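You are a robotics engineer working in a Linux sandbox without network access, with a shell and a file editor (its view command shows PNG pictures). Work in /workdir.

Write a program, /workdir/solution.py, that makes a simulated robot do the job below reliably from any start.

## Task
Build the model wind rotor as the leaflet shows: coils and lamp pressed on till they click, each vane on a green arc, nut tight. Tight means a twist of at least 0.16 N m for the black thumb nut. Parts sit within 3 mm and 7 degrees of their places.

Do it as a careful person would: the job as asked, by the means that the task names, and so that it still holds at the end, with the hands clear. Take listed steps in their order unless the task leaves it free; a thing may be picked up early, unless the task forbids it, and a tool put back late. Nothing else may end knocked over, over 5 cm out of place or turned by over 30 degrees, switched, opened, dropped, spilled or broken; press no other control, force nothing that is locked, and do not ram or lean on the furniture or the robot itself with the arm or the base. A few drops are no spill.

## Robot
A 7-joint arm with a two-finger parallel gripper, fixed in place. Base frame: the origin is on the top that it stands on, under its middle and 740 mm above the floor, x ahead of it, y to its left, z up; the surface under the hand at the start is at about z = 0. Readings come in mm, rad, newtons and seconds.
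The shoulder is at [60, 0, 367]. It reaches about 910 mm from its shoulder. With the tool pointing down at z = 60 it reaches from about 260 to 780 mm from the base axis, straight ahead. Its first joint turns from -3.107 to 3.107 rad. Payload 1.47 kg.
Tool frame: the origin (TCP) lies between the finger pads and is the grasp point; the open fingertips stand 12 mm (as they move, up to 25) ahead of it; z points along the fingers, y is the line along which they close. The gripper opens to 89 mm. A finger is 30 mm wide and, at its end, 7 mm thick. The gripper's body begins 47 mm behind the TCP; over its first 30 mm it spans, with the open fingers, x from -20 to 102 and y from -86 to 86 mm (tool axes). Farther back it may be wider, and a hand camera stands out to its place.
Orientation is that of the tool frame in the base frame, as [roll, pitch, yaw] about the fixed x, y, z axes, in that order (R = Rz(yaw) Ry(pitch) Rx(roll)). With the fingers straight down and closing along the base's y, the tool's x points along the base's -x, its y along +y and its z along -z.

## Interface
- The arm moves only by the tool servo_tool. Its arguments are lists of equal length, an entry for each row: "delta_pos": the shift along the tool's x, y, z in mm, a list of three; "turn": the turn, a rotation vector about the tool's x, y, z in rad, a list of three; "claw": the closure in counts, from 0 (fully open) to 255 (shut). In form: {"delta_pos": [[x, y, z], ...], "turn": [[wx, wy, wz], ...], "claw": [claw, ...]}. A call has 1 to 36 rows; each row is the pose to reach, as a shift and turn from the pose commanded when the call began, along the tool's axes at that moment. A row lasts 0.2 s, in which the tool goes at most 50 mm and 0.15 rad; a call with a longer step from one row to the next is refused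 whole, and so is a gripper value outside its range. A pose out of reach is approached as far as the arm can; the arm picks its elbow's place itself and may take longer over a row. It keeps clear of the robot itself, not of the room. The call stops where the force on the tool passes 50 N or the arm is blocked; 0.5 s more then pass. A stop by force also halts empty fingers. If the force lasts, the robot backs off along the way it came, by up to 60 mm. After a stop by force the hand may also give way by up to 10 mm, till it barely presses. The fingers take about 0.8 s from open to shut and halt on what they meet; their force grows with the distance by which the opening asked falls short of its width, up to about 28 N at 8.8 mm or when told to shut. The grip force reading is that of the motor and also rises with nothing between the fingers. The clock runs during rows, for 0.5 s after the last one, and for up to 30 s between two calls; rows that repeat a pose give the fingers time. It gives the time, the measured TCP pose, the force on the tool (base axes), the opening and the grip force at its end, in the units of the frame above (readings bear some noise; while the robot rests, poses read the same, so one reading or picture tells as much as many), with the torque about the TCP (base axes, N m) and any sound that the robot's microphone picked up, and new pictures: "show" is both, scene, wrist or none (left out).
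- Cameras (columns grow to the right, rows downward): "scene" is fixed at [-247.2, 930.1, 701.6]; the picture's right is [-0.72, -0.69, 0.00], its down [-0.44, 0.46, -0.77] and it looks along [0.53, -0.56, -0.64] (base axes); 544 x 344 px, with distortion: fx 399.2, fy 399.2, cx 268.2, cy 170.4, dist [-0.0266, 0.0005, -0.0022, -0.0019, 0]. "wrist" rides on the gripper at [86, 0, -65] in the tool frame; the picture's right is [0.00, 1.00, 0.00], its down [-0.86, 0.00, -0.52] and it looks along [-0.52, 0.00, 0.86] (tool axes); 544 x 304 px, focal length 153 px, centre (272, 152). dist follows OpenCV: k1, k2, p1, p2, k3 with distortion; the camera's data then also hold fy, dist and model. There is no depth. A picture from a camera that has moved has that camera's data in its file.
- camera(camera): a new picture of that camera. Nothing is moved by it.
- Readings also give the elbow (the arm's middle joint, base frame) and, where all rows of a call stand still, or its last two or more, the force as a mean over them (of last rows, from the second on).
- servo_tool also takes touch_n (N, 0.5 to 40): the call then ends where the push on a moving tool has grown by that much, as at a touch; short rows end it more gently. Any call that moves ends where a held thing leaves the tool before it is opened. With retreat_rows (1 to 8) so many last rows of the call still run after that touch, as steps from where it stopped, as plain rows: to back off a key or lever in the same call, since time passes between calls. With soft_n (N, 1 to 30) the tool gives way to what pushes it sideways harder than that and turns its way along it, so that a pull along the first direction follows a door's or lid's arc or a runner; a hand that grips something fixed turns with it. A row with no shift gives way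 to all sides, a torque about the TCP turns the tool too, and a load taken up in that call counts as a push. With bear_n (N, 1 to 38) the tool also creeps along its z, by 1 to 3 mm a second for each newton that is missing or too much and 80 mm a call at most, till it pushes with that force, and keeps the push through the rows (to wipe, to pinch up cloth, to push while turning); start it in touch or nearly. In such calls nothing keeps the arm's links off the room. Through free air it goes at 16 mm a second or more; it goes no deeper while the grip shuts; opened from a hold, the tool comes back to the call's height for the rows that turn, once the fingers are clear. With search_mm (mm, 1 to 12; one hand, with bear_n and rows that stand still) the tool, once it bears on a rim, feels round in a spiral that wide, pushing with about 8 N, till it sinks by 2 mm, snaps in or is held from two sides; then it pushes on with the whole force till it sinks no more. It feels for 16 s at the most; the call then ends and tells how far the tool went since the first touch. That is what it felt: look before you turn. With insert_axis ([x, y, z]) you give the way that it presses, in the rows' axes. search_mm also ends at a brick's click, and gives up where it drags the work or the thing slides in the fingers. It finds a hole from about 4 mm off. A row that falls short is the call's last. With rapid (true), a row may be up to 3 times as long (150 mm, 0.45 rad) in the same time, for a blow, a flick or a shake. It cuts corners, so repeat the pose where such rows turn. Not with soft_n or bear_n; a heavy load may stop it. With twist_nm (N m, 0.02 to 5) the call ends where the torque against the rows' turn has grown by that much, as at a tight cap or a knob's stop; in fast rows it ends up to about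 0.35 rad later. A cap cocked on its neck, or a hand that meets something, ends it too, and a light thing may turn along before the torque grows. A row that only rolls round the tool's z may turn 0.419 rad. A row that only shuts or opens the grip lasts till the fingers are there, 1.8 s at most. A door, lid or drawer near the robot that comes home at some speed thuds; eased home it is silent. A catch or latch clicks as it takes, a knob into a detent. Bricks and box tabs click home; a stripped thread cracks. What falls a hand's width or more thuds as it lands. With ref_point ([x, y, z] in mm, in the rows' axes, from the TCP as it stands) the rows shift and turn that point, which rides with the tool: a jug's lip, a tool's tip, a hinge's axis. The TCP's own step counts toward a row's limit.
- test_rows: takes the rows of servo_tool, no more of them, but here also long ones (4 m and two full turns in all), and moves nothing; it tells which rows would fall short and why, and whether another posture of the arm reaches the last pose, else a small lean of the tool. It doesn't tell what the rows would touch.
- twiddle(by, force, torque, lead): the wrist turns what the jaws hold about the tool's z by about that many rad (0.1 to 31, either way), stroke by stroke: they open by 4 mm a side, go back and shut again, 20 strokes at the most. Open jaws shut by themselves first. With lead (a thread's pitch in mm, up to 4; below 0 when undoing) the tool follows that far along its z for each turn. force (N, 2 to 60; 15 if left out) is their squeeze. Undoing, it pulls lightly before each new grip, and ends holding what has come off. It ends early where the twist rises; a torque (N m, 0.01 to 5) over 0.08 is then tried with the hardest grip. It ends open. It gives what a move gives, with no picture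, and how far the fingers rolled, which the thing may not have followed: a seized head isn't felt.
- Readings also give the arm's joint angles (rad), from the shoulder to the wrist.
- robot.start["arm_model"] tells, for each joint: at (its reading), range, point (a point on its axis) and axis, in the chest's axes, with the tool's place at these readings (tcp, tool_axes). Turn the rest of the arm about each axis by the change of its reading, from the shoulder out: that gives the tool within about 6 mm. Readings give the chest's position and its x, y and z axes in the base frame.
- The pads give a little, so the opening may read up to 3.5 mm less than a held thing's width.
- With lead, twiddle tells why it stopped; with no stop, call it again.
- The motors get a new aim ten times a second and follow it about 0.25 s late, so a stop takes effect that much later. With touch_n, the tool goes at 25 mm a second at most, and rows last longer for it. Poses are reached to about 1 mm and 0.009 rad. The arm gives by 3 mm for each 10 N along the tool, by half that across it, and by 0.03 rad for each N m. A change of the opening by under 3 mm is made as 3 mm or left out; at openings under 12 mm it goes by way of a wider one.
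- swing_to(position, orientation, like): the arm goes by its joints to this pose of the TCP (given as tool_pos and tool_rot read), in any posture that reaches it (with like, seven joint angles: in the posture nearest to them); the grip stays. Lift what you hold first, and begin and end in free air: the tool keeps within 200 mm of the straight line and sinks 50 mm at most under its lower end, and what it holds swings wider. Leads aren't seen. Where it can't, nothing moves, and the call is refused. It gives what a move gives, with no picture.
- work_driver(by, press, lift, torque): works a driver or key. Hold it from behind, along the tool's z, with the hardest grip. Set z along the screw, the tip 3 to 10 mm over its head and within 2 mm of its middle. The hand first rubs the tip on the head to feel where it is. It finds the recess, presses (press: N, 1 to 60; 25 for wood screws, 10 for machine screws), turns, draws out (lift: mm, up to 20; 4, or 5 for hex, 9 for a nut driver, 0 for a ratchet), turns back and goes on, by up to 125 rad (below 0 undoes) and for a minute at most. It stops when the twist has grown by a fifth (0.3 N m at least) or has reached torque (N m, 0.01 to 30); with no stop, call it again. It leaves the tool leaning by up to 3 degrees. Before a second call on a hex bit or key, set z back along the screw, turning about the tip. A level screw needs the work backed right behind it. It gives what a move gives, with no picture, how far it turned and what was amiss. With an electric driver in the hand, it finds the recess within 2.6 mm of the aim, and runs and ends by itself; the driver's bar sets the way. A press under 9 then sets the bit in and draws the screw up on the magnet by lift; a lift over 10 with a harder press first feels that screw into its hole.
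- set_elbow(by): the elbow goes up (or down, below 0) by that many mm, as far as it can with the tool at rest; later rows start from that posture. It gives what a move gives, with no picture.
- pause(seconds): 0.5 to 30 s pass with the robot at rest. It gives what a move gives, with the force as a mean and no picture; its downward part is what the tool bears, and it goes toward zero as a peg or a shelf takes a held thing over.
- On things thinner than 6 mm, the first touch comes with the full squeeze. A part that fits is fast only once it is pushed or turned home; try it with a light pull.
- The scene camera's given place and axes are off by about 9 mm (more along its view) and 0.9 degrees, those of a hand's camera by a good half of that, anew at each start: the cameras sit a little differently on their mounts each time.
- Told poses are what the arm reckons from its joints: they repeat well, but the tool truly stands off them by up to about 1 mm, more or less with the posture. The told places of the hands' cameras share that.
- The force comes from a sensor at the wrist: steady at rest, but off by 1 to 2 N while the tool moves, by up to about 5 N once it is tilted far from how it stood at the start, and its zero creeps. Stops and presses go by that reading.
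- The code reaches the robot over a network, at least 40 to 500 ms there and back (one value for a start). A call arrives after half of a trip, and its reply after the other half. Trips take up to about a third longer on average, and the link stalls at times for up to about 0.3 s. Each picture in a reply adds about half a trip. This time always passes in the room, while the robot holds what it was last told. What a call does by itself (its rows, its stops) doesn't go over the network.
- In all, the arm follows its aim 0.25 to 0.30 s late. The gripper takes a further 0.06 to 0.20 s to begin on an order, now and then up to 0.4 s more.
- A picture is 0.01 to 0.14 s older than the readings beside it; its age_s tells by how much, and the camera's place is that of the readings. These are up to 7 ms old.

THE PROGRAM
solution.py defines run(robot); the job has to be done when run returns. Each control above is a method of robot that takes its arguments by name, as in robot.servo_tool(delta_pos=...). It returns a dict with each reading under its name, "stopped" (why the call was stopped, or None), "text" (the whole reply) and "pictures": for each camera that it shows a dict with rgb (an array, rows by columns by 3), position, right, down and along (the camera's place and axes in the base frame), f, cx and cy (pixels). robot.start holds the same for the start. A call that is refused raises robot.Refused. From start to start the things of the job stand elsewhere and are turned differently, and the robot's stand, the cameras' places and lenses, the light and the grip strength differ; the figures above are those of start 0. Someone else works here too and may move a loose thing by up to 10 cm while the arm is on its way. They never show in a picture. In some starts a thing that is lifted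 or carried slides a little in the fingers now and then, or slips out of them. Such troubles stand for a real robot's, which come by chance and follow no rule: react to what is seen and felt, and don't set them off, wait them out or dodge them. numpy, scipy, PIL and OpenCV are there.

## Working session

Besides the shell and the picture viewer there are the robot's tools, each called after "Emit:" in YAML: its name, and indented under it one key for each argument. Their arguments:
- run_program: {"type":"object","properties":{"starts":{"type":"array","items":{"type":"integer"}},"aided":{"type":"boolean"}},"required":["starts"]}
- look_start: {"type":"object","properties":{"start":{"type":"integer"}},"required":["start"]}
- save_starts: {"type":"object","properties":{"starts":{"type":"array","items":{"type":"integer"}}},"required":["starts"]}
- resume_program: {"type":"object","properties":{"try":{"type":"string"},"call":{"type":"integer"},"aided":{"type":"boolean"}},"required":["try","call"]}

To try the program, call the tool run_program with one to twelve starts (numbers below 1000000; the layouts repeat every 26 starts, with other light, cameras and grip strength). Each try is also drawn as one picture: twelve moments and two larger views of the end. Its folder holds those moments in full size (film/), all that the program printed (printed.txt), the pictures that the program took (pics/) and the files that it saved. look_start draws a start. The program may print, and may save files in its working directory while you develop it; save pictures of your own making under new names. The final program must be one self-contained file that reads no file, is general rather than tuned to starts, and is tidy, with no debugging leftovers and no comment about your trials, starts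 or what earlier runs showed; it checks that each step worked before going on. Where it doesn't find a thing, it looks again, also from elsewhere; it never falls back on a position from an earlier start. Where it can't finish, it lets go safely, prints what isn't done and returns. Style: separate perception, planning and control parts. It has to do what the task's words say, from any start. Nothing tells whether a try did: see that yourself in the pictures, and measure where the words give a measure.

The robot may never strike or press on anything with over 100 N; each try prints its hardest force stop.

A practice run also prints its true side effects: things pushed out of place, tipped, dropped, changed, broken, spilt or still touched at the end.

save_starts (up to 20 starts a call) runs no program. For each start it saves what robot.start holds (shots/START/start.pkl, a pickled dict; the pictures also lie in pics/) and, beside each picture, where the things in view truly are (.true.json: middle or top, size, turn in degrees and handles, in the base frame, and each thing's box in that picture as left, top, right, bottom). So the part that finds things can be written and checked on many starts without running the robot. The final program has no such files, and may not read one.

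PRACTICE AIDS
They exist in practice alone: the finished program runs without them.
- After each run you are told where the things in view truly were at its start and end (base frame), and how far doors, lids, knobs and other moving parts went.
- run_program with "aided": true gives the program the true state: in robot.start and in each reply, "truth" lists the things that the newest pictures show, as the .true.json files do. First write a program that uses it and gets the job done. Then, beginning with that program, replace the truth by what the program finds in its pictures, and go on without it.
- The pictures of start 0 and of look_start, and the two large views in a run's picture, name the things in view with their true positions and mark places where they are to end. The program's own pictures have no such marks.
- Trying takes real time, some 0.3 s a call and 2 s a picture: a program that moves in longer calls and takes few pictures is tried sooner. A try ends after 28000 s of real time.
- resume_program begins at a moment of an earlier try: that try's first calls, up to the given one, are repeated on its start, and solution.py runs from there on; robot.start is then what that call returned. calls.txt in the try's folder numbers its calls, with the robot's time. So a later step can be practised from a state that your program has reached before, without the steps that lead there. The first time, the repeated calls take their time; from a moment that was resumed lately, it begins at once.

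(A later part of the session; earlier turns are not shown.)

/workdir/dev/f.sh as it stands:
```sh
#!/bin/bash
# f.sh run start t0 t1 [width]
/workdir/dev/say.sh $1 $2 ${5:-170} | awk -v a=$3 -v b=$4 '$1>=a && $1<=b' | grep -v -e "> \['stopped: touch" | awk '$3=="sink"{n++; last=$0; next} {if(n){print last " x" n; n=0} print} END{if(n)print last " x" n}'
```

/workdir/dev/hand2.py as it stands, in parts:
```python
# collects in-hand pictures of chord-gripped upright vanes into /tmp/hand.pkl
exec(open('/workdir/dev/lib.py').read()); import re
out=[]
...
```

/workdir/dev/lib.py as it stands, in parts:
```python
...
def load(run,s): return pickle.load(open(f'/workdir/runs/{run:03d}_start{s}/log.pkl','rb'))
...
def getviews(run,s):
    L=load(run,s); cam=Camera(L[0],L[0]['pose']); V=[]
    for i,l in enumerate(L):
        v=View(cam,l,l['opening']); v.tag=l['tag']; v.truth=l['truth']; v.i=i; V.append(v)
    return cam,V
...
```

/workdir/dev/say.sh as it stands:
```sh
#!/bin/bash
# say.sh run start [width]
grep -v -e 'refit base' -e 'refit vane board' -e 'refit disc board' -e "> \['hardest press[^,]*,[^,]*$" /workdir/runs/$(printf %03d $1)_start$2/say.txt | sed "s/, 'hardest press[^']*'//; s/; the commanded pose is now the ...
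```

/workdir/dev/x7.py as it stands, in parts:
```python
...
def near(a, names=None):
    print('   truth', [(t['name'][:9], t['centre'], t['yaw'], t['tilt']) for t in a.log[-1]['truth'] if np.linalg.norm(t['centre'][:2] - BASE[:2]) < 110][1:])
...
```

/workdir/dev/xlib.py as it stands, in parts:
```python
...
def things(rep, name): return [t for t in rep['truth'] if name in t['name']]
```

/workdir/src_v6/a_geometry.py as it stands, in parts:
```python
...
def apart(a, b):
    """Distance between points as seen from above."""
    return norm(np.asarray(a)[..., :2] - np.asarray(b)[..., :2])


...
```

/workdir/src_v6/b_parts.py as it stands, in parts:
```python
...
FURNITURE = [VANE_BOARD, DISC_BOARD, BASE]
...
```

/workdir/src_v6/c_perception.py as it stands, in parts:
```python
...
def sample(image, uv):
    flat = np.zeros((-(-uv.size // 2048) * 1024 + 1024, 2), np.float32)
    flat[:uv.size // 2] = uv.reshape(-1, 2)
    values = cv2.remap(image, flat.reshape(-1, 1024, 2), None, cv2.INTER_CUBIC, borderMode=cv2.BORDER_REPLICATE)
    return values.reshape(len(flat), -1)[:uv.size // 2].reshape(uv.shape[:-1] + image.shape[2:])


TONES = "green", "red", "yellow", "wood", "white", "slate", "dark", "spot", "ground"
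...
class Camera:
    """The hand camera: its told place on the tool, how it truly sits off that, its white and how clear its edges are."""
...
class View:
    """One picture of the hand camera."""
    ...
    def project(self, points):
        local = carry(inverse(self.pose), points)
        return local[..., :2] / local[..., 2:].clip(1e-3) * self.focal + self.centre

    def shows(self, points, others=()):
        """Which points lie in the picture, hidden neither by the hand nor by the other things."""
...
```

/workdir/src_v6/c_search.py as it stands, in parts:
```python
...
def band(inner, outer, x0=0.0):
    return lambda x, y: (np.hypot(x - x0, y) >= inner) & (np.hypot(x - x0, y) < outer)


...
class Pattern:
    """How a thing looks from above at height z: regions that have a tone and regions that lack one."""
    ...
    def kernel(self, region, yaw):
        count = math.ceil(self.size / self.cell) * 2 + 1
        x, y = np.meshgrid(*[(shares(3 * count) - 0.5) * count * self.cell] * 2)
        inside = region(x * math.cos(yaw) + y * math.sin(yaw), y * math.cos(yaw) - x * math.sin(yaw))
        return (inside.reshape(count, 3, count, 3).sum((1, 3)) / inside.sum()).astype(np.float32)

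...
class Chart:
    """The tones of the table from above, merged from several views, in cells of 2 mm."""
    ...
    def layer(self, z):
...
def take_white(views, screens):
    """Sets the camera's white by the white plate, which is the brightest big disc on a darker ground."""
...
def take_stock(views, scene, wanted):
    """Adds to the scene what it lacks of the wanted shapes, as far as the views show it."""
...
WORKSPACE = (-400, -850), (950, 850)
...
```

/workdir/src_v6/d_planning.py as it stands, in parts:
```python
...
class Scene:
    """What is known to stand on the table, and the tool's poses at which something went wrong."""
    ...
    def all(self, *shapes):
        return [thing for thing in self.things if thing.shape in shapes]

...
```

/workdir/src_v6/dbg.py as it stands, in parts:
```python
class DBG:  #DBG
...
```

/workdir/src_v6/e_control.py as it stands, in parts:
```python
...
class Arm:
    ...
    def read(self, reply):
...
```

```bash
cd /workdir; diff -rq src src_v6; export OMP_NUM_THREADS=1; dev/f.sh 26 104 819 1914 130 | grep -v -e "no route" -e refit -e " round " -e " > " -e track| cut -c1-125 | head -64; dev/f.sh 26 100 1394 1430 150 | grep -e pre -e gripped -e inspect -e touched;  dev/f.sh 26 86 1075 1160 150 | grep -e pre -e gripped -e inspect -e touched
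```

```text
819 #83 review 0.62 [-0.1 0.4 0.4] 0.6 ERR[-0.3 -0.7 0 ] yaw -0.2 tilt 180
819 #83 ===== 11 vane
833 #85 inspect vane -> vane 0.77 [435.4 602.8 19 ] [0.8 0.1 1.6]  ERR[-0.6 -0.2 1 ] yaw -0.3 tilt 93
841 #86 pre 0.84 ERR[-0.7 -0.4 0.4] yaw -0.2 tilt 93 [1.2 1 0 1.3 -0.6 0.8 -1.5] cost 1.71 1.7
848 #86 gripped 30.0 [-0.5 0.3 -1.7] [-0.5 -0.8 6 ]
850 #86 SETBACK the fingers missed the vane
870 #90 inspect vane -> vane 0.78 [438.7 605.2 18.3] [-0.3 0.1 0.6]  ERR[-0.3 0.2 0.3] yaw -0.5 tilt 93
876 #91 pre 0.82 ERR[-0.3 0.2 0.3] yaw -0.5 tilt 93 [1.2 1.2 0 1 -0.8 1.1 1.9] cost 1.9 0.98
884 #91 gripped 44.8 [0.9 0.7 -1.6] [-1 -2.7 5.1]
895 #92 load [7, 8, 0, 0] [-0 0 -0] [-0 0 -0] ERR[5.9 -1.4 6.5] yaw -12.0 tilt 88
900 #92 sink -8 False [-0.2 0.4 6.9] [0.5 -0.5 -0.6] x1
910 #94 inspect vane -> vane 0.81 [73 470.8 10.8] [-7 0.8 -0.9]  ERR[0 -0.2 0.8] yaw 0.1 tilt 90
915 #95 pre 0.75 ERR[-0.1 -0.3 0.6] yaw 0.2 tilt 90 [1.5 0.9 0 1.4 -0.1 1.4 -0.1] cost 0.74 0.72
923 #95 gripped 43.5 [-0.8 -0.3 -1.3] [0.3 -0.6 -0.4]
934 #96 load [57, 57, 0, 0] [-0 -0 0] [-0 0 -0] ERR[-1.5 0 -0.2] yaw -0.6 tilt 180
1040 #96 sink -2 True [-2.8 -0.1 -1.3] [0.3 -0.2 -0.5] x29
1040 #97 SETBACK the vane doesn't stand in its holder
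1049 #99 load [19, 40, 0, 0] [-0 1.9 -0.4] [8 0 -0] ERR[0.5 -2 -1.2] yaw -1.1 tilt 117
1060 #100 load [53, 53, 0, 0] [0 0 -0] [-0 0 -0] ERR[0.1 0.2 -1.8] yaw -1.1 tilt 179
1066 #100 sink -2 True [-0.2 0.2 -1.6] [1.1 -0.5 -0.6] x1
1081 #102 inspect vane -> vane 0.69 [336.4 661.4 57.3] [0.9 -0 0 ] level ERR[-0.6 -0.6 0.3] yaw -0.9 tilt 180
1085 #103 pre 0.8 ERR[-0.6 -0.5 0.3] yaw -0.6 tilt 180 [1.1 0.9 0.1 1.2 0 0.8 -0.5] cost 0.0 0.0
1093 #103 gripped 19.7 [-0.4 0.2 0.1] [0.5 -0.6 -0.3]
1105 #104 load [67, 67, 0, 0] [-0 -0 -0] [-0 0 0] ERR[-0 0.4 1.3] yaw -0.0 tilt 179
1109 #104 sink -2 False [0.6 0.6 0.2] [0.6 -0.6 0.5] x1
1121 #106 review 0.65 [-0 0.1 -1.9] 1.13 ERR[-0.2 -0 -0 ] yaw -0.7 tilt 180
1121 #106 ===== 12 vane
1136 #108 inspect vane -> vane 0.82 [329 721.1 18.1] [0.1 0.1 -0.1]  ERR[-1 0.1 0.1] yaw 0.1 tilt 90
1151 #110 inspect vane -> vane 0.83 [477.2 728.4 14.5] [0.2 0.5 -0.9]  ERR[0.2 0.4 -0.5] yaw 0.9 tilt 90
1166 #112 inspect collar -> collar 0.78 [268.6 664.2 10.5] [0 0.4 0 ] level ERR[-0.4 0.2 -0.5] tilt 0
1170 #113 pre 0.79 ERR[-0.4 0.2 -0.5] tilt 0 [1.3 1.1 -0.1 1 0.1 1 0.4] cost 0.0 0.0
1178 #113 gripped 21.3 [-0.3 0.2 0.1] [0.5 -0.8 -0.6]
1185 #114 load [65, 65, 0, 0] [-0 -0 0] [0 0 -0] ERR[0.1 -0.4 0.4] tilt 0
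1188 #114 sink -8 False [-0.4 -0.2 0.1] [0.5 -0.9 -0.7] x1
1205 #116 inspect vane -> vane 0.83 [328.9 721.1 17.8] [-0.1 0 -0.1]  ERR[-1.1 0.1 -0.2] yaw 0.1 tilt 90
1219 #116 pull [358.7 718.8 56.9] [0.2 0.3 -0.9] [24.2 -6.4 0 ]
1221 #116 pressing [0.6 0.2 -1.6] [0.2 -1 2.3]
1223 #116 pulled [23.6 -5.5 -1.9] [-0.5 0 2.5]
1236 #118 inspect vane -> vane 0.82 [350.8 714.6 17.4] [-1.2 -1.3 -0.5]  ERR[-1.2 -0.4 -0.6] yaw -0.2 tilt 90
1251 #118 pull [449.3 719.7 52.8] [0 0.8 -0.6] [-85.5 51.9 0 ]
1254 #118 pressing [0 0.7 -1.1] [0.4 -0.8 2.1]
1259 #118 pulled [-84.9 52.4 -2.9] [0.6 -0.5 -0.8]
1276 #120 inspect vane -> vane 0.27 [397.7 763.5 10.5] [5.7 -16.5 -4 ]  ERR[-26.3 -0.5 0.5] yaw 0.5 tilt 90
1276 #120 SETBACK the vane can't be taken
1307 #124 inspect vane -> vane 0.81 [350.5 714.9 18 ] [-0.4 0.4 -0.2]  ERR[-1.5 -0.1 0 ] yaw -0.0 tilt 90
1321 #126 inspect vane -> vane 0.61 [423.4 764.5 11.1] [-0.5 1.5 1.4]  ERR[-0.6 0.5 1.1] yaw 1.5 tilt 90
1336 #128 inspect vane -> vane 0.8 [350.8 714.8 17.9] [0.2 -0.1 -0.5]  ERR[-1.2 -0.2 -0.1] yaw -0.1 tilt 90
1349 #130 inspect vane -> vane 0.6 [423.7 764.5 11 ] [-0.6 1 0.9]  ERR[-0.3 0.5 1 ] yaw 1.8 tilt 90
1367 #132 inspect vane -> vane 0.8 [350.8 714.9 18 ] [-0.1 0.3 -0.4]  ERR[-1.2 -0.1 0 ] yaw -0.1 tilt 90
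1381 #134 inspect vane -> vane 0.59 [423.2 764.2 11.2] [-1.1 0.6 1.1]  ERR[-0.8 0.2 1.2] yaw 1.6 tilt 90
1399 #136 inspect vane -> vane 0.81 [350.8 714.8 18.1] [0.1 0.2 -0.4]  ERR[-1.2 -0.2 0.1] yaw -0.0 tilt 90
1411 #138 inspect vane -> vane 0.6 [423.7 764.5 10.9] [-0.6 1.1 0.4]  ERR[-0.3 0.5 0.9] yaw 1.8 tilt 90
1428 #140 inspect vane -> vane 0.81 [350.9 714.9 17.8] [0.5 0.1 -0.7]  ERR[-1.1 -0.1 -0.2] yaw -0.1 tilt 90
1442 #142 inspect vane -> vane 0.61 [423.6 764.8 10.7] [-0.8 1.2 0.6]  ERR[-0.4 0.8 0.7] yaw 1.8 tilt 90
1457 #144 inspect vane -> vane 0.79 [350.6 715 18 ] [-0.1 0.3 -0.3]  ERR[-1.4 -0 0 ] yaw -0.1 tilt 90
1470 #146 inspect vane -> vane 0.66 [424.2 765.8 9.5] [-0 2.2 -0.5]  ERR[0.2 1.8 -0.5] yaw 0.5 tilt 90
1488 #148 inspect vane -> vane 0.81 [350.7 714.9 18.2] [-0.1 0.4 -0 ]  ERR[-1.3 -0.1 0.2] yaw -0.1 tilt 90
1500 #150 inspect vane -> vane 0.77 [423.3 763.5 11.3] [3.9 10.2 -9.7]  ERR[-0.7 -0.5 1.3] yaw 0.5 tilt 90
1511 #152 inspect vane -> vane 0.75 [351.6 714.6 18.1] [1 0 -0.6]  ERR[-0.4 -0.4 0.1] yaw -0.2 tilt 90
1520 #153 pre 0.74 ERR[-0.6 -0.3 0 ] yaw -0.1 tilt 90 [1.4 1.3 -0 0.8 -0.7 0.9 1.8] cost 2.65 1.61
1527 #153 gripped 44.3 [1.2 0.1 -1.9] [0.7 -0.6 -0.7]
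1528 #153 SETBACK the vane can't be taken
1534 #155 load [11, 11, 0, 0] [0 -0 0] [-0 -0 0] ERR[-6.7 1.7 0.7] yaw 9.9 tilt 107
1541 #156 load [8, 8, 0, 0] [-0 -0 0] [0 -0 -0] ERR[-6.5 -0.6 -0.2] yaw 10.7 tilt 88
1409 #145 inspect vane -> vane 0.76 [324 559.9 11.4] [1 2.5 -1.1]  ERR[0 -0.1 1.4] yaw -0.4 tilt 90
1415 #146 pre 0.69 ERR[0.1 -0 1 ] yaw -0.5 tilt 90 [1 1.2 0 0.8 0.2 1.4 0.6] cost 3.29 2.35
1423 #146 gripped 0.0 [-0.7 0.5 -1.3] [0.4 0.2 10.4]
1088 #121 inspect vane -> vane 0.69 [479.4 -431.6 27.4] [2.8 -0.4 -1 ]  ERR[0.4 0.4 -0.6] yaw -0.8 tilt 87
1096 #123 inspect vane -> vane 0.83 [427.9 -430.8 15.8] [0.8 -0.4 -0.4]  ERR[-0.1 -0.8 -0.2] yaw -0.1 tilt 82
1101 #125 inspect vane -> vane 0.69 [479.4 -431.4 27 ] [-0.6 0.9 -0.9]  ERR[0.4 0.6 -1 ] yaw 0.2 tilt 87
1112 #127 inspect vane -> vane 0.87 [428.1 -430.5 16.3] [0.5 -0.2 0 ]  ERR[0.1 -0.5 0.3] yaw -0.7 tilt 82
1117 #129 inspect vane -> vane 0.66 [479.4 -431.4 27.3] [-0.5 0.9 -0.3]  ERR[0.4 0.6 -0.7] yaw -1.1 tilt 87
1131 #131 inspect vane -> vane 0.85 [428.3 -430.5 17.8] [-0.3 -0.2 0.4]  ERR[0.3 -0.5 1.8] yaw -1.0 tilt 82
1136 #133 inspect vane -> vane 0.73 [479.3 -431.7 26.9] [-0.5 0.6 -1.4]  ERR[0.3 0.3 -1.1] yaw -0.0 tilt 87
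1148 #134 pre 0.58 ERR[0.3 0.1 -0.6] yaw -0.7 tilt 87 [-0.6 0.7 -0 1.8 -0.6 0.6 -1.3] cost 5.99 5.96
1154 #134 touched [0.4 -0 -0.6] [-0.8 -0.8 1.4]
1157 #134 gripped 9.6 [-0.1 -0.7 0.3] [-0.5 -1.1 0.4]
```

```bash
cd /workdir; export OMP_NUM_THREADS=1; cat > /tmp/t.py <<'E'
exec(open('/workdir/dev/lib.py').read())
cam,V=getviews(26,95); V=V[:11]; sc=Scene(); take_white(V,[sc.stand]); print(cam.white)
take_stock(V,sc,FURNITURE); print(DBG.stock,[(t.shape.name,t.middle) for t in sc.things[2:]])
ch=Chart(V,*WORKSPACE,[sc.stand]); L=ch.layer(12); print(TONES)
im=(L[...,[TONES.index('wood'),TONES.index('ground'),TONES.index('slate')]]*255).astype('u1')
im=cv2.resize(im,(483,608)); b=np.vstack([V[3].rgb,V[6].rgb]).clip(0,255).astype('u1')
cv2.imwrite('v/a.png',np.hstack([im,b])[...,::-1])
E
timeout 300 python /tmp/t.py; sed -n 1,75p src/c_perception.py
```

```text
[254.66 236.87 205.95]
[('van', [40, 16]), ('dis', [32]), ('bas', [])] [('vane board', array([313.04, 394.96,   7.15])), ('disc board', array([ 287.24, -198.95,   13.5 ]))]
('green', 'red', 'yellow', 'wood', 'white', 'slate', 'dark', 'spot', 'ground')


# ======================================================================================
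# Perception: pictures, and the fit of a model's edges to them
# ======================================================================================

# How far a pose may give, along and about the base's x, y and z.
FLAT = np.array([30, 30, 0.01, 1e-4, 1e-4, 0.5])
LEVEL = np.array([30, 30, 10, 1e-4, 1e-4, 0.5])
FREE = np.array([30, 30, 10, 0.5, 0.5, 0.5])


def sample(image, uv):
    flat = np.zeros((-(-uv.size // 2048) * 1024 + 1024, 2), np.float32)
    flat[:uv.size // 2] = uv.reshape(-1, 2)
    values = cv2.remap(image, flat.reshape(-1, 1024, 2), None, cv2.INTER_CUBIC, borderMode=cv2.BORDER_REPLICATE)
    return values.reshape(len(flat), -1)[:uv.size // 2].reshape(uv.shape[:-1] + image.shape[2:])


TONES = "green", "red", "yellow", "wood", "white", "slate", "dark", "spot", "ground"


def ramp(values, zero, one):
    return ((values - zero) / (one - zero)).clip(0, 1)


def tones_of(rgb, white):
    """For each pixel, how well it fits each of the TONES."""
    logs = np.log((cv2.GaussianBlur(rgb, (0, 0), 0.6) + 4) / (white + 4)).astype(np.float32)
    light, red, blue = np.log(np.exp(logs).mean(-1)), logs[..., 0] - logs[..., 1], logs[..., 2] - logs[..., 1]
    purple, warm = red + blue, red - blue
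    usual = cv2.medianBlur((200 + 60 * light).clip(0, 255).astype(np.uint8), 31)
    lighter = light - (usual.astype(np.float32) - 200) / 60
    grey = ramp(purple, -0.07, -0.01) * ramp(purple, 0.35, 0.2) * ramp(abs(warm), 0.4, 0.25)
    return np.dstack([ramp(red, -0.25, -0.45) * ramp(purple, -0.2, -0.35),
                      ramp(purple, 0.25, 0.5) * ramp(red, 0.3, 0.5),
                      ramp(blue, -0.33, -0.55) * ramp(purple, -0.17, -0.35),
                      ramp(warm, 0.1, 0.28) * ramp(warm, 0.8, 0.6) * ramp(abs(purple + 0.08), 0.25, 0.15) * ramp(light, -1.4, -1),
                      ramp(light, -0.6, -0.35) * ramp(abs(warm), 0.25, 0.12) * ramp(abs(purple), 0.14, 0.05),
                      grey * ramp(warm, -0.05, -0.13) * ramp(light, -1.5, -1.1) * ramp(light, -0.2, -0.45),
                      grey * ramp(light, -0.6, -0.95),
                      ramp(abs(lighter), 0.08, 0.3),
                      ramp(purple, 0.01, -0.04) * ramp(purple, -0.35, -0.2) * ramp(light, -1.7, -1.3)])


def told_pose(picture):
    axes = np.column_stack([picture[key] for key in ("right", "down", "along")])
    return make_pose(picture["position"], Rotation.from_matrix(axes).as_matrix())


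class Camera:
    """The hand camera: its told place on the tool, how it truly sits off that, its white and how clear its edges are."""

    def __init__(self, picture, tool):
        self.mount, self.error = inverse(tool) @ told_pose(picture), np.zeros(6)
        self.white, self.clarity = np.full(3, 200.0), 1.0


class View:
    """One picture of the hand camera."""

    def __init__(self, camera, picture, opening):
        self.camera, self.hand, self.told = camera, hand_shape(round(opening), False), told_pose(picture)
        self.tool = self.told @ inverse(camera.mount)
        self.rgb, self.toned = picture["rgb"].astype(np.float32), None
        self.focal, self.centre = picture["f"], np.array([picture["cx"], picture["cy"]]) - 0.5

    @property
    def pose(self):
        return self.told @ make_pose(self.camera.error[:3], rotation(self.camera.error[3:]))

    @property
    def eye(self):
        return place_of(self.pose)
```

View /workdir/v/a.png

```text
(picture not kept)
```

```bash
cd /workdir; export OMP_NUM_THREADS=1
cat > dev/sweeps.py <<'E'
# collects the first sweep of every logged try into dev/sweeps/START.pkl
import pickle,glob,os
os.makedirs('/workdir/dev/sweeps',exist_ok=True)
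for f in sorted(glob.glob('/workdir/runs/*/log.pkl')):
    s=f.split('start')[1].split('/')[0]
    if not s.isdigit() or os.path.exists(f'/workdir/dev/sweeps/{s}.pkl'): continue
    try: L=pickle.load(open(f,'rb'))
    except Exception: continue
    if not isinstance(L,list) or len(L)<18 or not isinstance(L[0],dict) or L[0].get('tag')!='sweep': continue
    pickle.dump([l for l in L[:24] if l.get('step',0)<=0],open(f'/workdir/dev/sweeps/{s}.pkl','wb'))
E
python dev/sweeps.py; ls dev/sweeps | wc -l
cat > /tmp/t.py <<'E'
exec(open('/workdir/dev/lib.py').read())
R=[]
for f in sorted(glob.glob('dev/sweeps/*.pkl'),key=lambda f:int(f[11:-4])):
    L=list(itertools.takewhile(lambda l:l['tag']=='sweep',pickle.load(open(f,'rb'))))[:11]; cam=Camera(L[0],L[0]['pose']); V=[View(cam,l,l['opening']) for l in L]; sc=Scene()
    take_white(V,[sc.stand])
    grid=Chart(V,*WORKSPACE).grid(0,8); col=np.zeros(grid.shape); near=np.full(grid.shape[:2],np.inf)
    for v in V:
        c=(apart(grid,v.eye)<near)&v.shows(grid.reshape(-1,3),[sc.stand]).reshape(near.shape); col[c],near[c]=sample(v.rgb,v.project(grid[c])),apart(grid[c],v.eye)
    m=(near<150); lg=np.log((col[m]+4)/(cam.white+4)); X=np.c_[lg[:,0]+lg[:,2]-2*lg[:,1],lg[:,0]-lg[:,2],lg.mean(1)]
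    c=np.median(X,0)
    for _ in range(8): c=np.median(X[(abs(X-c)<[.06,.1,.6]).all(1)],0)
    R.append(np.r_[int(f[11:-4]),cam.white,c,(abs(X-c)<[.06,.1,.6]).all(1).mean()])
R=np.array(R); print(len(R)); print(np.nanpercentile(R[:,1:],[0,5,25,50,75,95,100],axis=0)); print(R[R[:,1:4].max(1)>243]); print(R[np.argsort(-R[:,4])[:6]])
E
timeout 500 python /tmp/t.py 2>&1 | tail -40
```

```text
56
/tmp/t.py:9: RuntimeWarning: invalid value encountered in log
  m=(near<150); lg=np.log((col[m]+4)/(cam.white+4)); X=np.c_[lg[:,0]+lg[:,2]-2*lg[:,1],lg[:,0]-lg[:,2],lg.mean(1)]
numpy/_core/fromnumeric.py:3860: RuntimeWarning: Mean of empty slice.
  return _methods._mean(a, axis=axis, dtype=dtype,
numpy/_core/_methods.py:136: RuntimeWarning: invalid value encountered in divide
  ret = um.true_divide(
56
[[161.34 144.   121.65  -0.1   -0.15  -1.17   0.  ]
 [163.84 148.35 130.15  -0.09  -0.15  -0.8    0.  ]
 [183.5  165.17 149.87  -0.08  -0.14  -0.7    0.  ]
 [193.29 176.12 158.84  -0.08  -0.13  -0.67   0.44]
 [206.26 188.22 170.18  -0.07  -0.12  -0.63   0.48]
 [224.1  206.5  187.24  -0.05  -0.08  -0.58   0.53]
 [254.66 236.87 205.95   0.04   0.17  -0.47   0.56]]
[[ 95.   254.66 236.87 205.95    nan    nan    nan   0.  ]]
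[[ 34.   223.65 208.42 187.88   0.04   0.11  -1.08   0.39]
 [ 86.   217.79 202.99 181.96   0.04   0.17  -1.17   0.31]
 [101.   212.35 199.01 175.93  -0.05  -0.11  -0.67   0.46]
 [ 78.   209.01 187.32 164.2   -0.07  -0.13  -0.7    0.56]
 [ 60.   175.93 159.18 143.42  -0.07  -0.12  -0.47   0.36]
 [ 82.   164.18 148.12 121.65  -0.07  -0.15  -0.6    0.36]]
```

```bash
cd /workdir; export OMP_NUM_THREADS=1
cat > /tmp/t.py <<'E'
exec(open('/workdir/dev/lib.py').read())
R=[]
for f in sorted(glob.glob('dev/sweeps/*.pkl'),key=lambda f:int(f[11:-4])):
    L=list(itertools.takewhile(lambda l:l['tag']=='sweep',pickle.load(open(f,'rb'))))[:11]; cam=Camera(L[0],L[0]['pose']); views=[View(cam,l,l['opening']) for l in L]; screens=[Scene().stand]
    grid = Chart(views, *WORKSPACE).grid(12, 8)
    colours = np.zeros(grid.shape)
    nearest = np.full(grid.shape[:2], math.inf)
    for view in views:
        closer = (apart(grid, view.eye) < nearest) & view.shows(grid.reshape(-1, 3), screens).reshape(nearest.shape)
        colours[closer], nearest[closer] = sample(view.rgb, view.project(grid[closer])), apart(grid[closer], view.eye)
    pattern, light = Pattern(12, 100, 0, [], []), colours.min(-1)
    inside, around = (pattern.kernel(region, 0) > 0 for region in (band(24, 66), band(78, 94)))
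    score = ndimage.percentile_filter(light, 25, footprint=inside) - ndimage.percentile_filter(light, 75, footprint=around)
    d = apart(grid, grid[np.unravel_index(score.argmax(), score.shape)])
    white = np.median(colours[d<62], 0)
    lg=np.log((colours[d<450].clip(0)+4)/(white+4)); X=np.c_[lg[:,0]-lg[:,1],lg[:,2]-lg[:,1],lg[:,1]]
    m=(abs(X-[-.08,.02,-.65])<[.11,.1,.35]).all(1)
    R.append(np.r_[int(f[11:-4]),white,100*np.median(X[m],0),m.mean()])
R=np.array(R); print(np.percentile(R[:,1:],[0,5,25,50,75,95,100],axis=0)); print(R[np.argsort(-R[:,4]-R[:,5])[:6]])
E
timeout 500 python /tmp/t.py 2>&1 | tail -20; sed -n 75,200p src/c_perception.py
```

```text
[[161.34 144.   121.65 -10.88   0.14 -81.58   0.34]
 [163.84 148.35 130.15 -10.49   0.44 -76.16   0.43]
 [183.5  165.17 149.87 -10.02   0.97 -72.61   0.51]
 [193.29 176.12 158.84  -9.67   1.35 -69.39   0.52]
 [206.26 188.22 170.18  -9.26   1.9  -65.7    0.53]
 [224.1  206.5  187.24  -8.79   2.81 -60.12   0.56]
 [254.66 236.87 205.95   1.5    3.36 -58.72   0.59]]
[[ 95.   254.66 236.87 205.95   1.5    1.28 -67.79   0.34]
 [101.   212.35 199.01 175.93  -7.24   1.15 -74.73   0.52]
 [ 52.   175.69 158.39 139.46  -9.54   2.79 -75.97   0.46]
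 [ 57.   199.33 186.14 169.98 -10.     3.03 -74.24   0.49]
 [ 78.   209.01 187.32 164.2   -9.39   2.31 -69.95   0.47]
 [104.   211.32 194.85 168.14 -10.5    3.36 -68.96   0.53]]

    def project(self, points):
        local = carry(inverse(self.pose), points)
        return local[..., :2] / local[..., 2:].clip(1e-3) * self.focal + self.centre

    def shows(self, points, others=()):
        """Which points lie in the picture, hidden neither by the hand nor by the other things."""
        seen = np.all(np.abs(self.project(points) - self.centre) < self.centre - 3, 1)
        for thing, skin in [(Thing(self.hand, self.tool), -1.5)] + [(thing, -0.5) for thing in others]:
            into = inverse(thing.pose)
            if seen.any():
                seen[seen] = ~thing.shape.hides(carry(into, points[seen]), carry(into, self.eye), skin)
        return seen

    @property
    def tones(self):
        if self.toned is None or self.toned[0] is not self.camera.white:
            self.toned = self.camera.white, tones_of(self.rgb, self.camera.white)
        return self.toned[1]

    def slants(self):
        """For each pixel, the way across its edge with the angle doubled; short where there is no clear edge."""
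        logs = np.log(cv2.GaussianBlur(self.rgb, (0, 0), 0.6) + 40)
        across = cv2.Sobel(logs, -1, 1, 0) + 1j * cv2.Sobel(logs, -1, 0, 1)
        doubled, energy = (ndimage.gaussian_filter(values.sum(-1), 0.6) for values in (across ** 2, abs(across) ** 2))
        pixels = np.indices(energy.shape)[::-1].reshape(2, -1).T
        rays = np.column_stack([pixels - self.centre, np.full(len(pixels), self.focal)])
        doubled *= self.shows(carry(self.pose, 3 * rays)).reshape(energy.shape) / (energy + 0.1)
        return np.dstack([doubled.real, doubled.imag]).astype(np.float32)

    def match(self, thing, shifts, others=()):
        """For each shift of the thing, how well its outline runs along the picture's edges."""
        points, normals, _ = self.outline(thing, others)
        doubled = (normals @ [1, 1j]) ** 2
        found = sample(self.slants, self.project(points + shifts[:, None]))
        return (found[..., 0] @ doubled.real + found[..., 1] @ doubled.imag) / (len(points) + 15)

    def outline(self, thing, others=()):
        """The thing's edge points in sight: their places, their outward ways in the picture, their cues."""
        eye = carry(inverse(thing.pose), self.eye)
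        pieces = [edge.seen_from(eye) for edge in thing.shape.edges]
        cues = np.repeat([edge.cue for edge in thing.shape.edges], [len(piece) for piece in pieces])
        local = np.concatenate(pieces)
        points, (tangents, outward) = carry(thing.pose, local[:, 0]), (local[:, 1:] @ thing.pose[:3, :3].T).swapaxes(0, 1)
        uv = self.project(points)
        normals = unit(self.project(points + 0.1 * tangents) - uv)[:, ::-1] * [1, -1]
        normals *= np.sign(((self.project(points + 0.1 * outward) - uv) * normals).sum(1))[:, None]
        seen = ~thing.shape.hides(local[:, 0], eye) & self.shows(points, others)
        if GREEN in cues:
            rays = unit(local[:, 0] - eye)
            beside = unit(np.cross(rays, local[:, 1]))
            beside *= np.sign((beside * local[:, 2]).sum(1))[:, None]
            seen &= ~thing.shape.hides(eye + 3 * (local[:, 0] + 0.7 * beside - eye), eye, 0)
        return points[seen], normals[seen], cues[seen]

    def nearest_edges(self, points, normals, cues, reach):
        """For each point, how many pixels outward the best edge within reach lies, and its strength."""
        offsets = np.arange(-reach - 0.75, reach + 0.76, 0.25)
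        uv = self.project(points)[:, None] + normals[:, None] * offsets[:, None]
        sideways = (normals[:, ::-1] * [0.6, -0.6])[:, None]
        profile = sum(sample(self.rgb, uv + k * sideways) for k in (-1, 0, 1)) / 3
        strength = edge_strength(profile[:, :-4], profile[:, 4:], cues[:, None])
        before, here, after = strength[:, :-2], strength[:, 1:-1], strength[:, 2:]
        offsets = offsets[3:-3] + 0.125 * (before - after) / np.minimum(before - 2 * here + after, -1e-6)
        peaks = here * ((here >= before) & (here >= after))
        best = np.arange(len(points)), (peaks / (1 + (offsets / reach) ** 2)).argmax(1)
        return offsets[best].clip(-reach, reach), peaks[best].clip(0, 1)


def edge_strength(inner, outer, cues):
    """About 1 where the colours on the two sides make a clear edge of the cue's kind."""
    step = (outer - inner) / (6 + 0.06 * (outer + inner).mean(-1, keepdims=True))
    return np.choose(cues, [norm(step) / 1.7, step.mean(-1), -step.mean(-1), step @ [1.25, -1.1, 0]])


def fit(things, views, give, reaches=(3, 2, 1.5), others=(), calibrate=False, frame=np.eye(3)):
    """Moves the things, and if asked the camera's error, till the edges lie on those of the views."""
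    camera = views[0].camera
    stiffness = 1 / np.concatenate([np.tile(give, len(things)), [6] * 3 + [0.012] * 3]) ** 2
    moved = np.concatenate([np.zeros(6 * len(things)), camera.error * calibrate])
    for reach in reaches:
        rows, misses, trust = [], [], []
        for (k, thing), view in itertools.product(enumerate(things), views):
            points, normals, cues = view.outline(thing, others)
            offsets, strength = view.nearest_edges(points, normals, cues, reach)
            axes, rays = view.pose[:3, :3], carry(inverse(view.pose), points)
            slope = np.column_stack([normals, -(normals * rays[:, :2]).sum(1) / rays[:, 2]]) * view.focal / rays[:, 2:]
            row = np.zeros((len(points), len(moved)))
            pull = slope @ axes.T
            row[:, 6 * k:6 * k + 6] = np.hstack([pull @ frame, np.cross(points - thing.middle, pull) @ frame])
            row[:, -6:] = -np.hstack([slope, np.cross(rays, slope)]) * calibrate
            rows.append(row), misses.append(offsets), trust.append(strength ** 2)
        rows, misses, trust = map(np.concatenate, (rows, misses, trust))
        step = np.zeros(len(moved))
        for spread in reach * np.array([1, 0.5, 0.35, 0.3]):
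            weighted = rows.T * trust / (1 + ((misses - rows @ step) / spread) ** 2) ** 2
            step = np.linalg.solve(weighted @ rows + np.diag(stiffness), weighted @ misses - stiffness * moved)
        moved += step
        camera.error += step[-6:]
        for thing, change in zip(things, step.reshape(-1, 6)):
            thing.pose = shifted(turned(thing.pose, frame @ change[3:], thing.middle), frame @ change[:3])


def agreement(thing, view, others=()):
    """The share of the thing's edges in sight that the picture bears out."""
    points, normals, cues = view.outline(thing, others)
    offsets, strength = view.nearest_edges(points, normals, cues, 1.5)
    return (strength * np.exp(-(offsets / 0.8) ** 2)).sum() / (len(points) + 3) / view.camera.clarity
```

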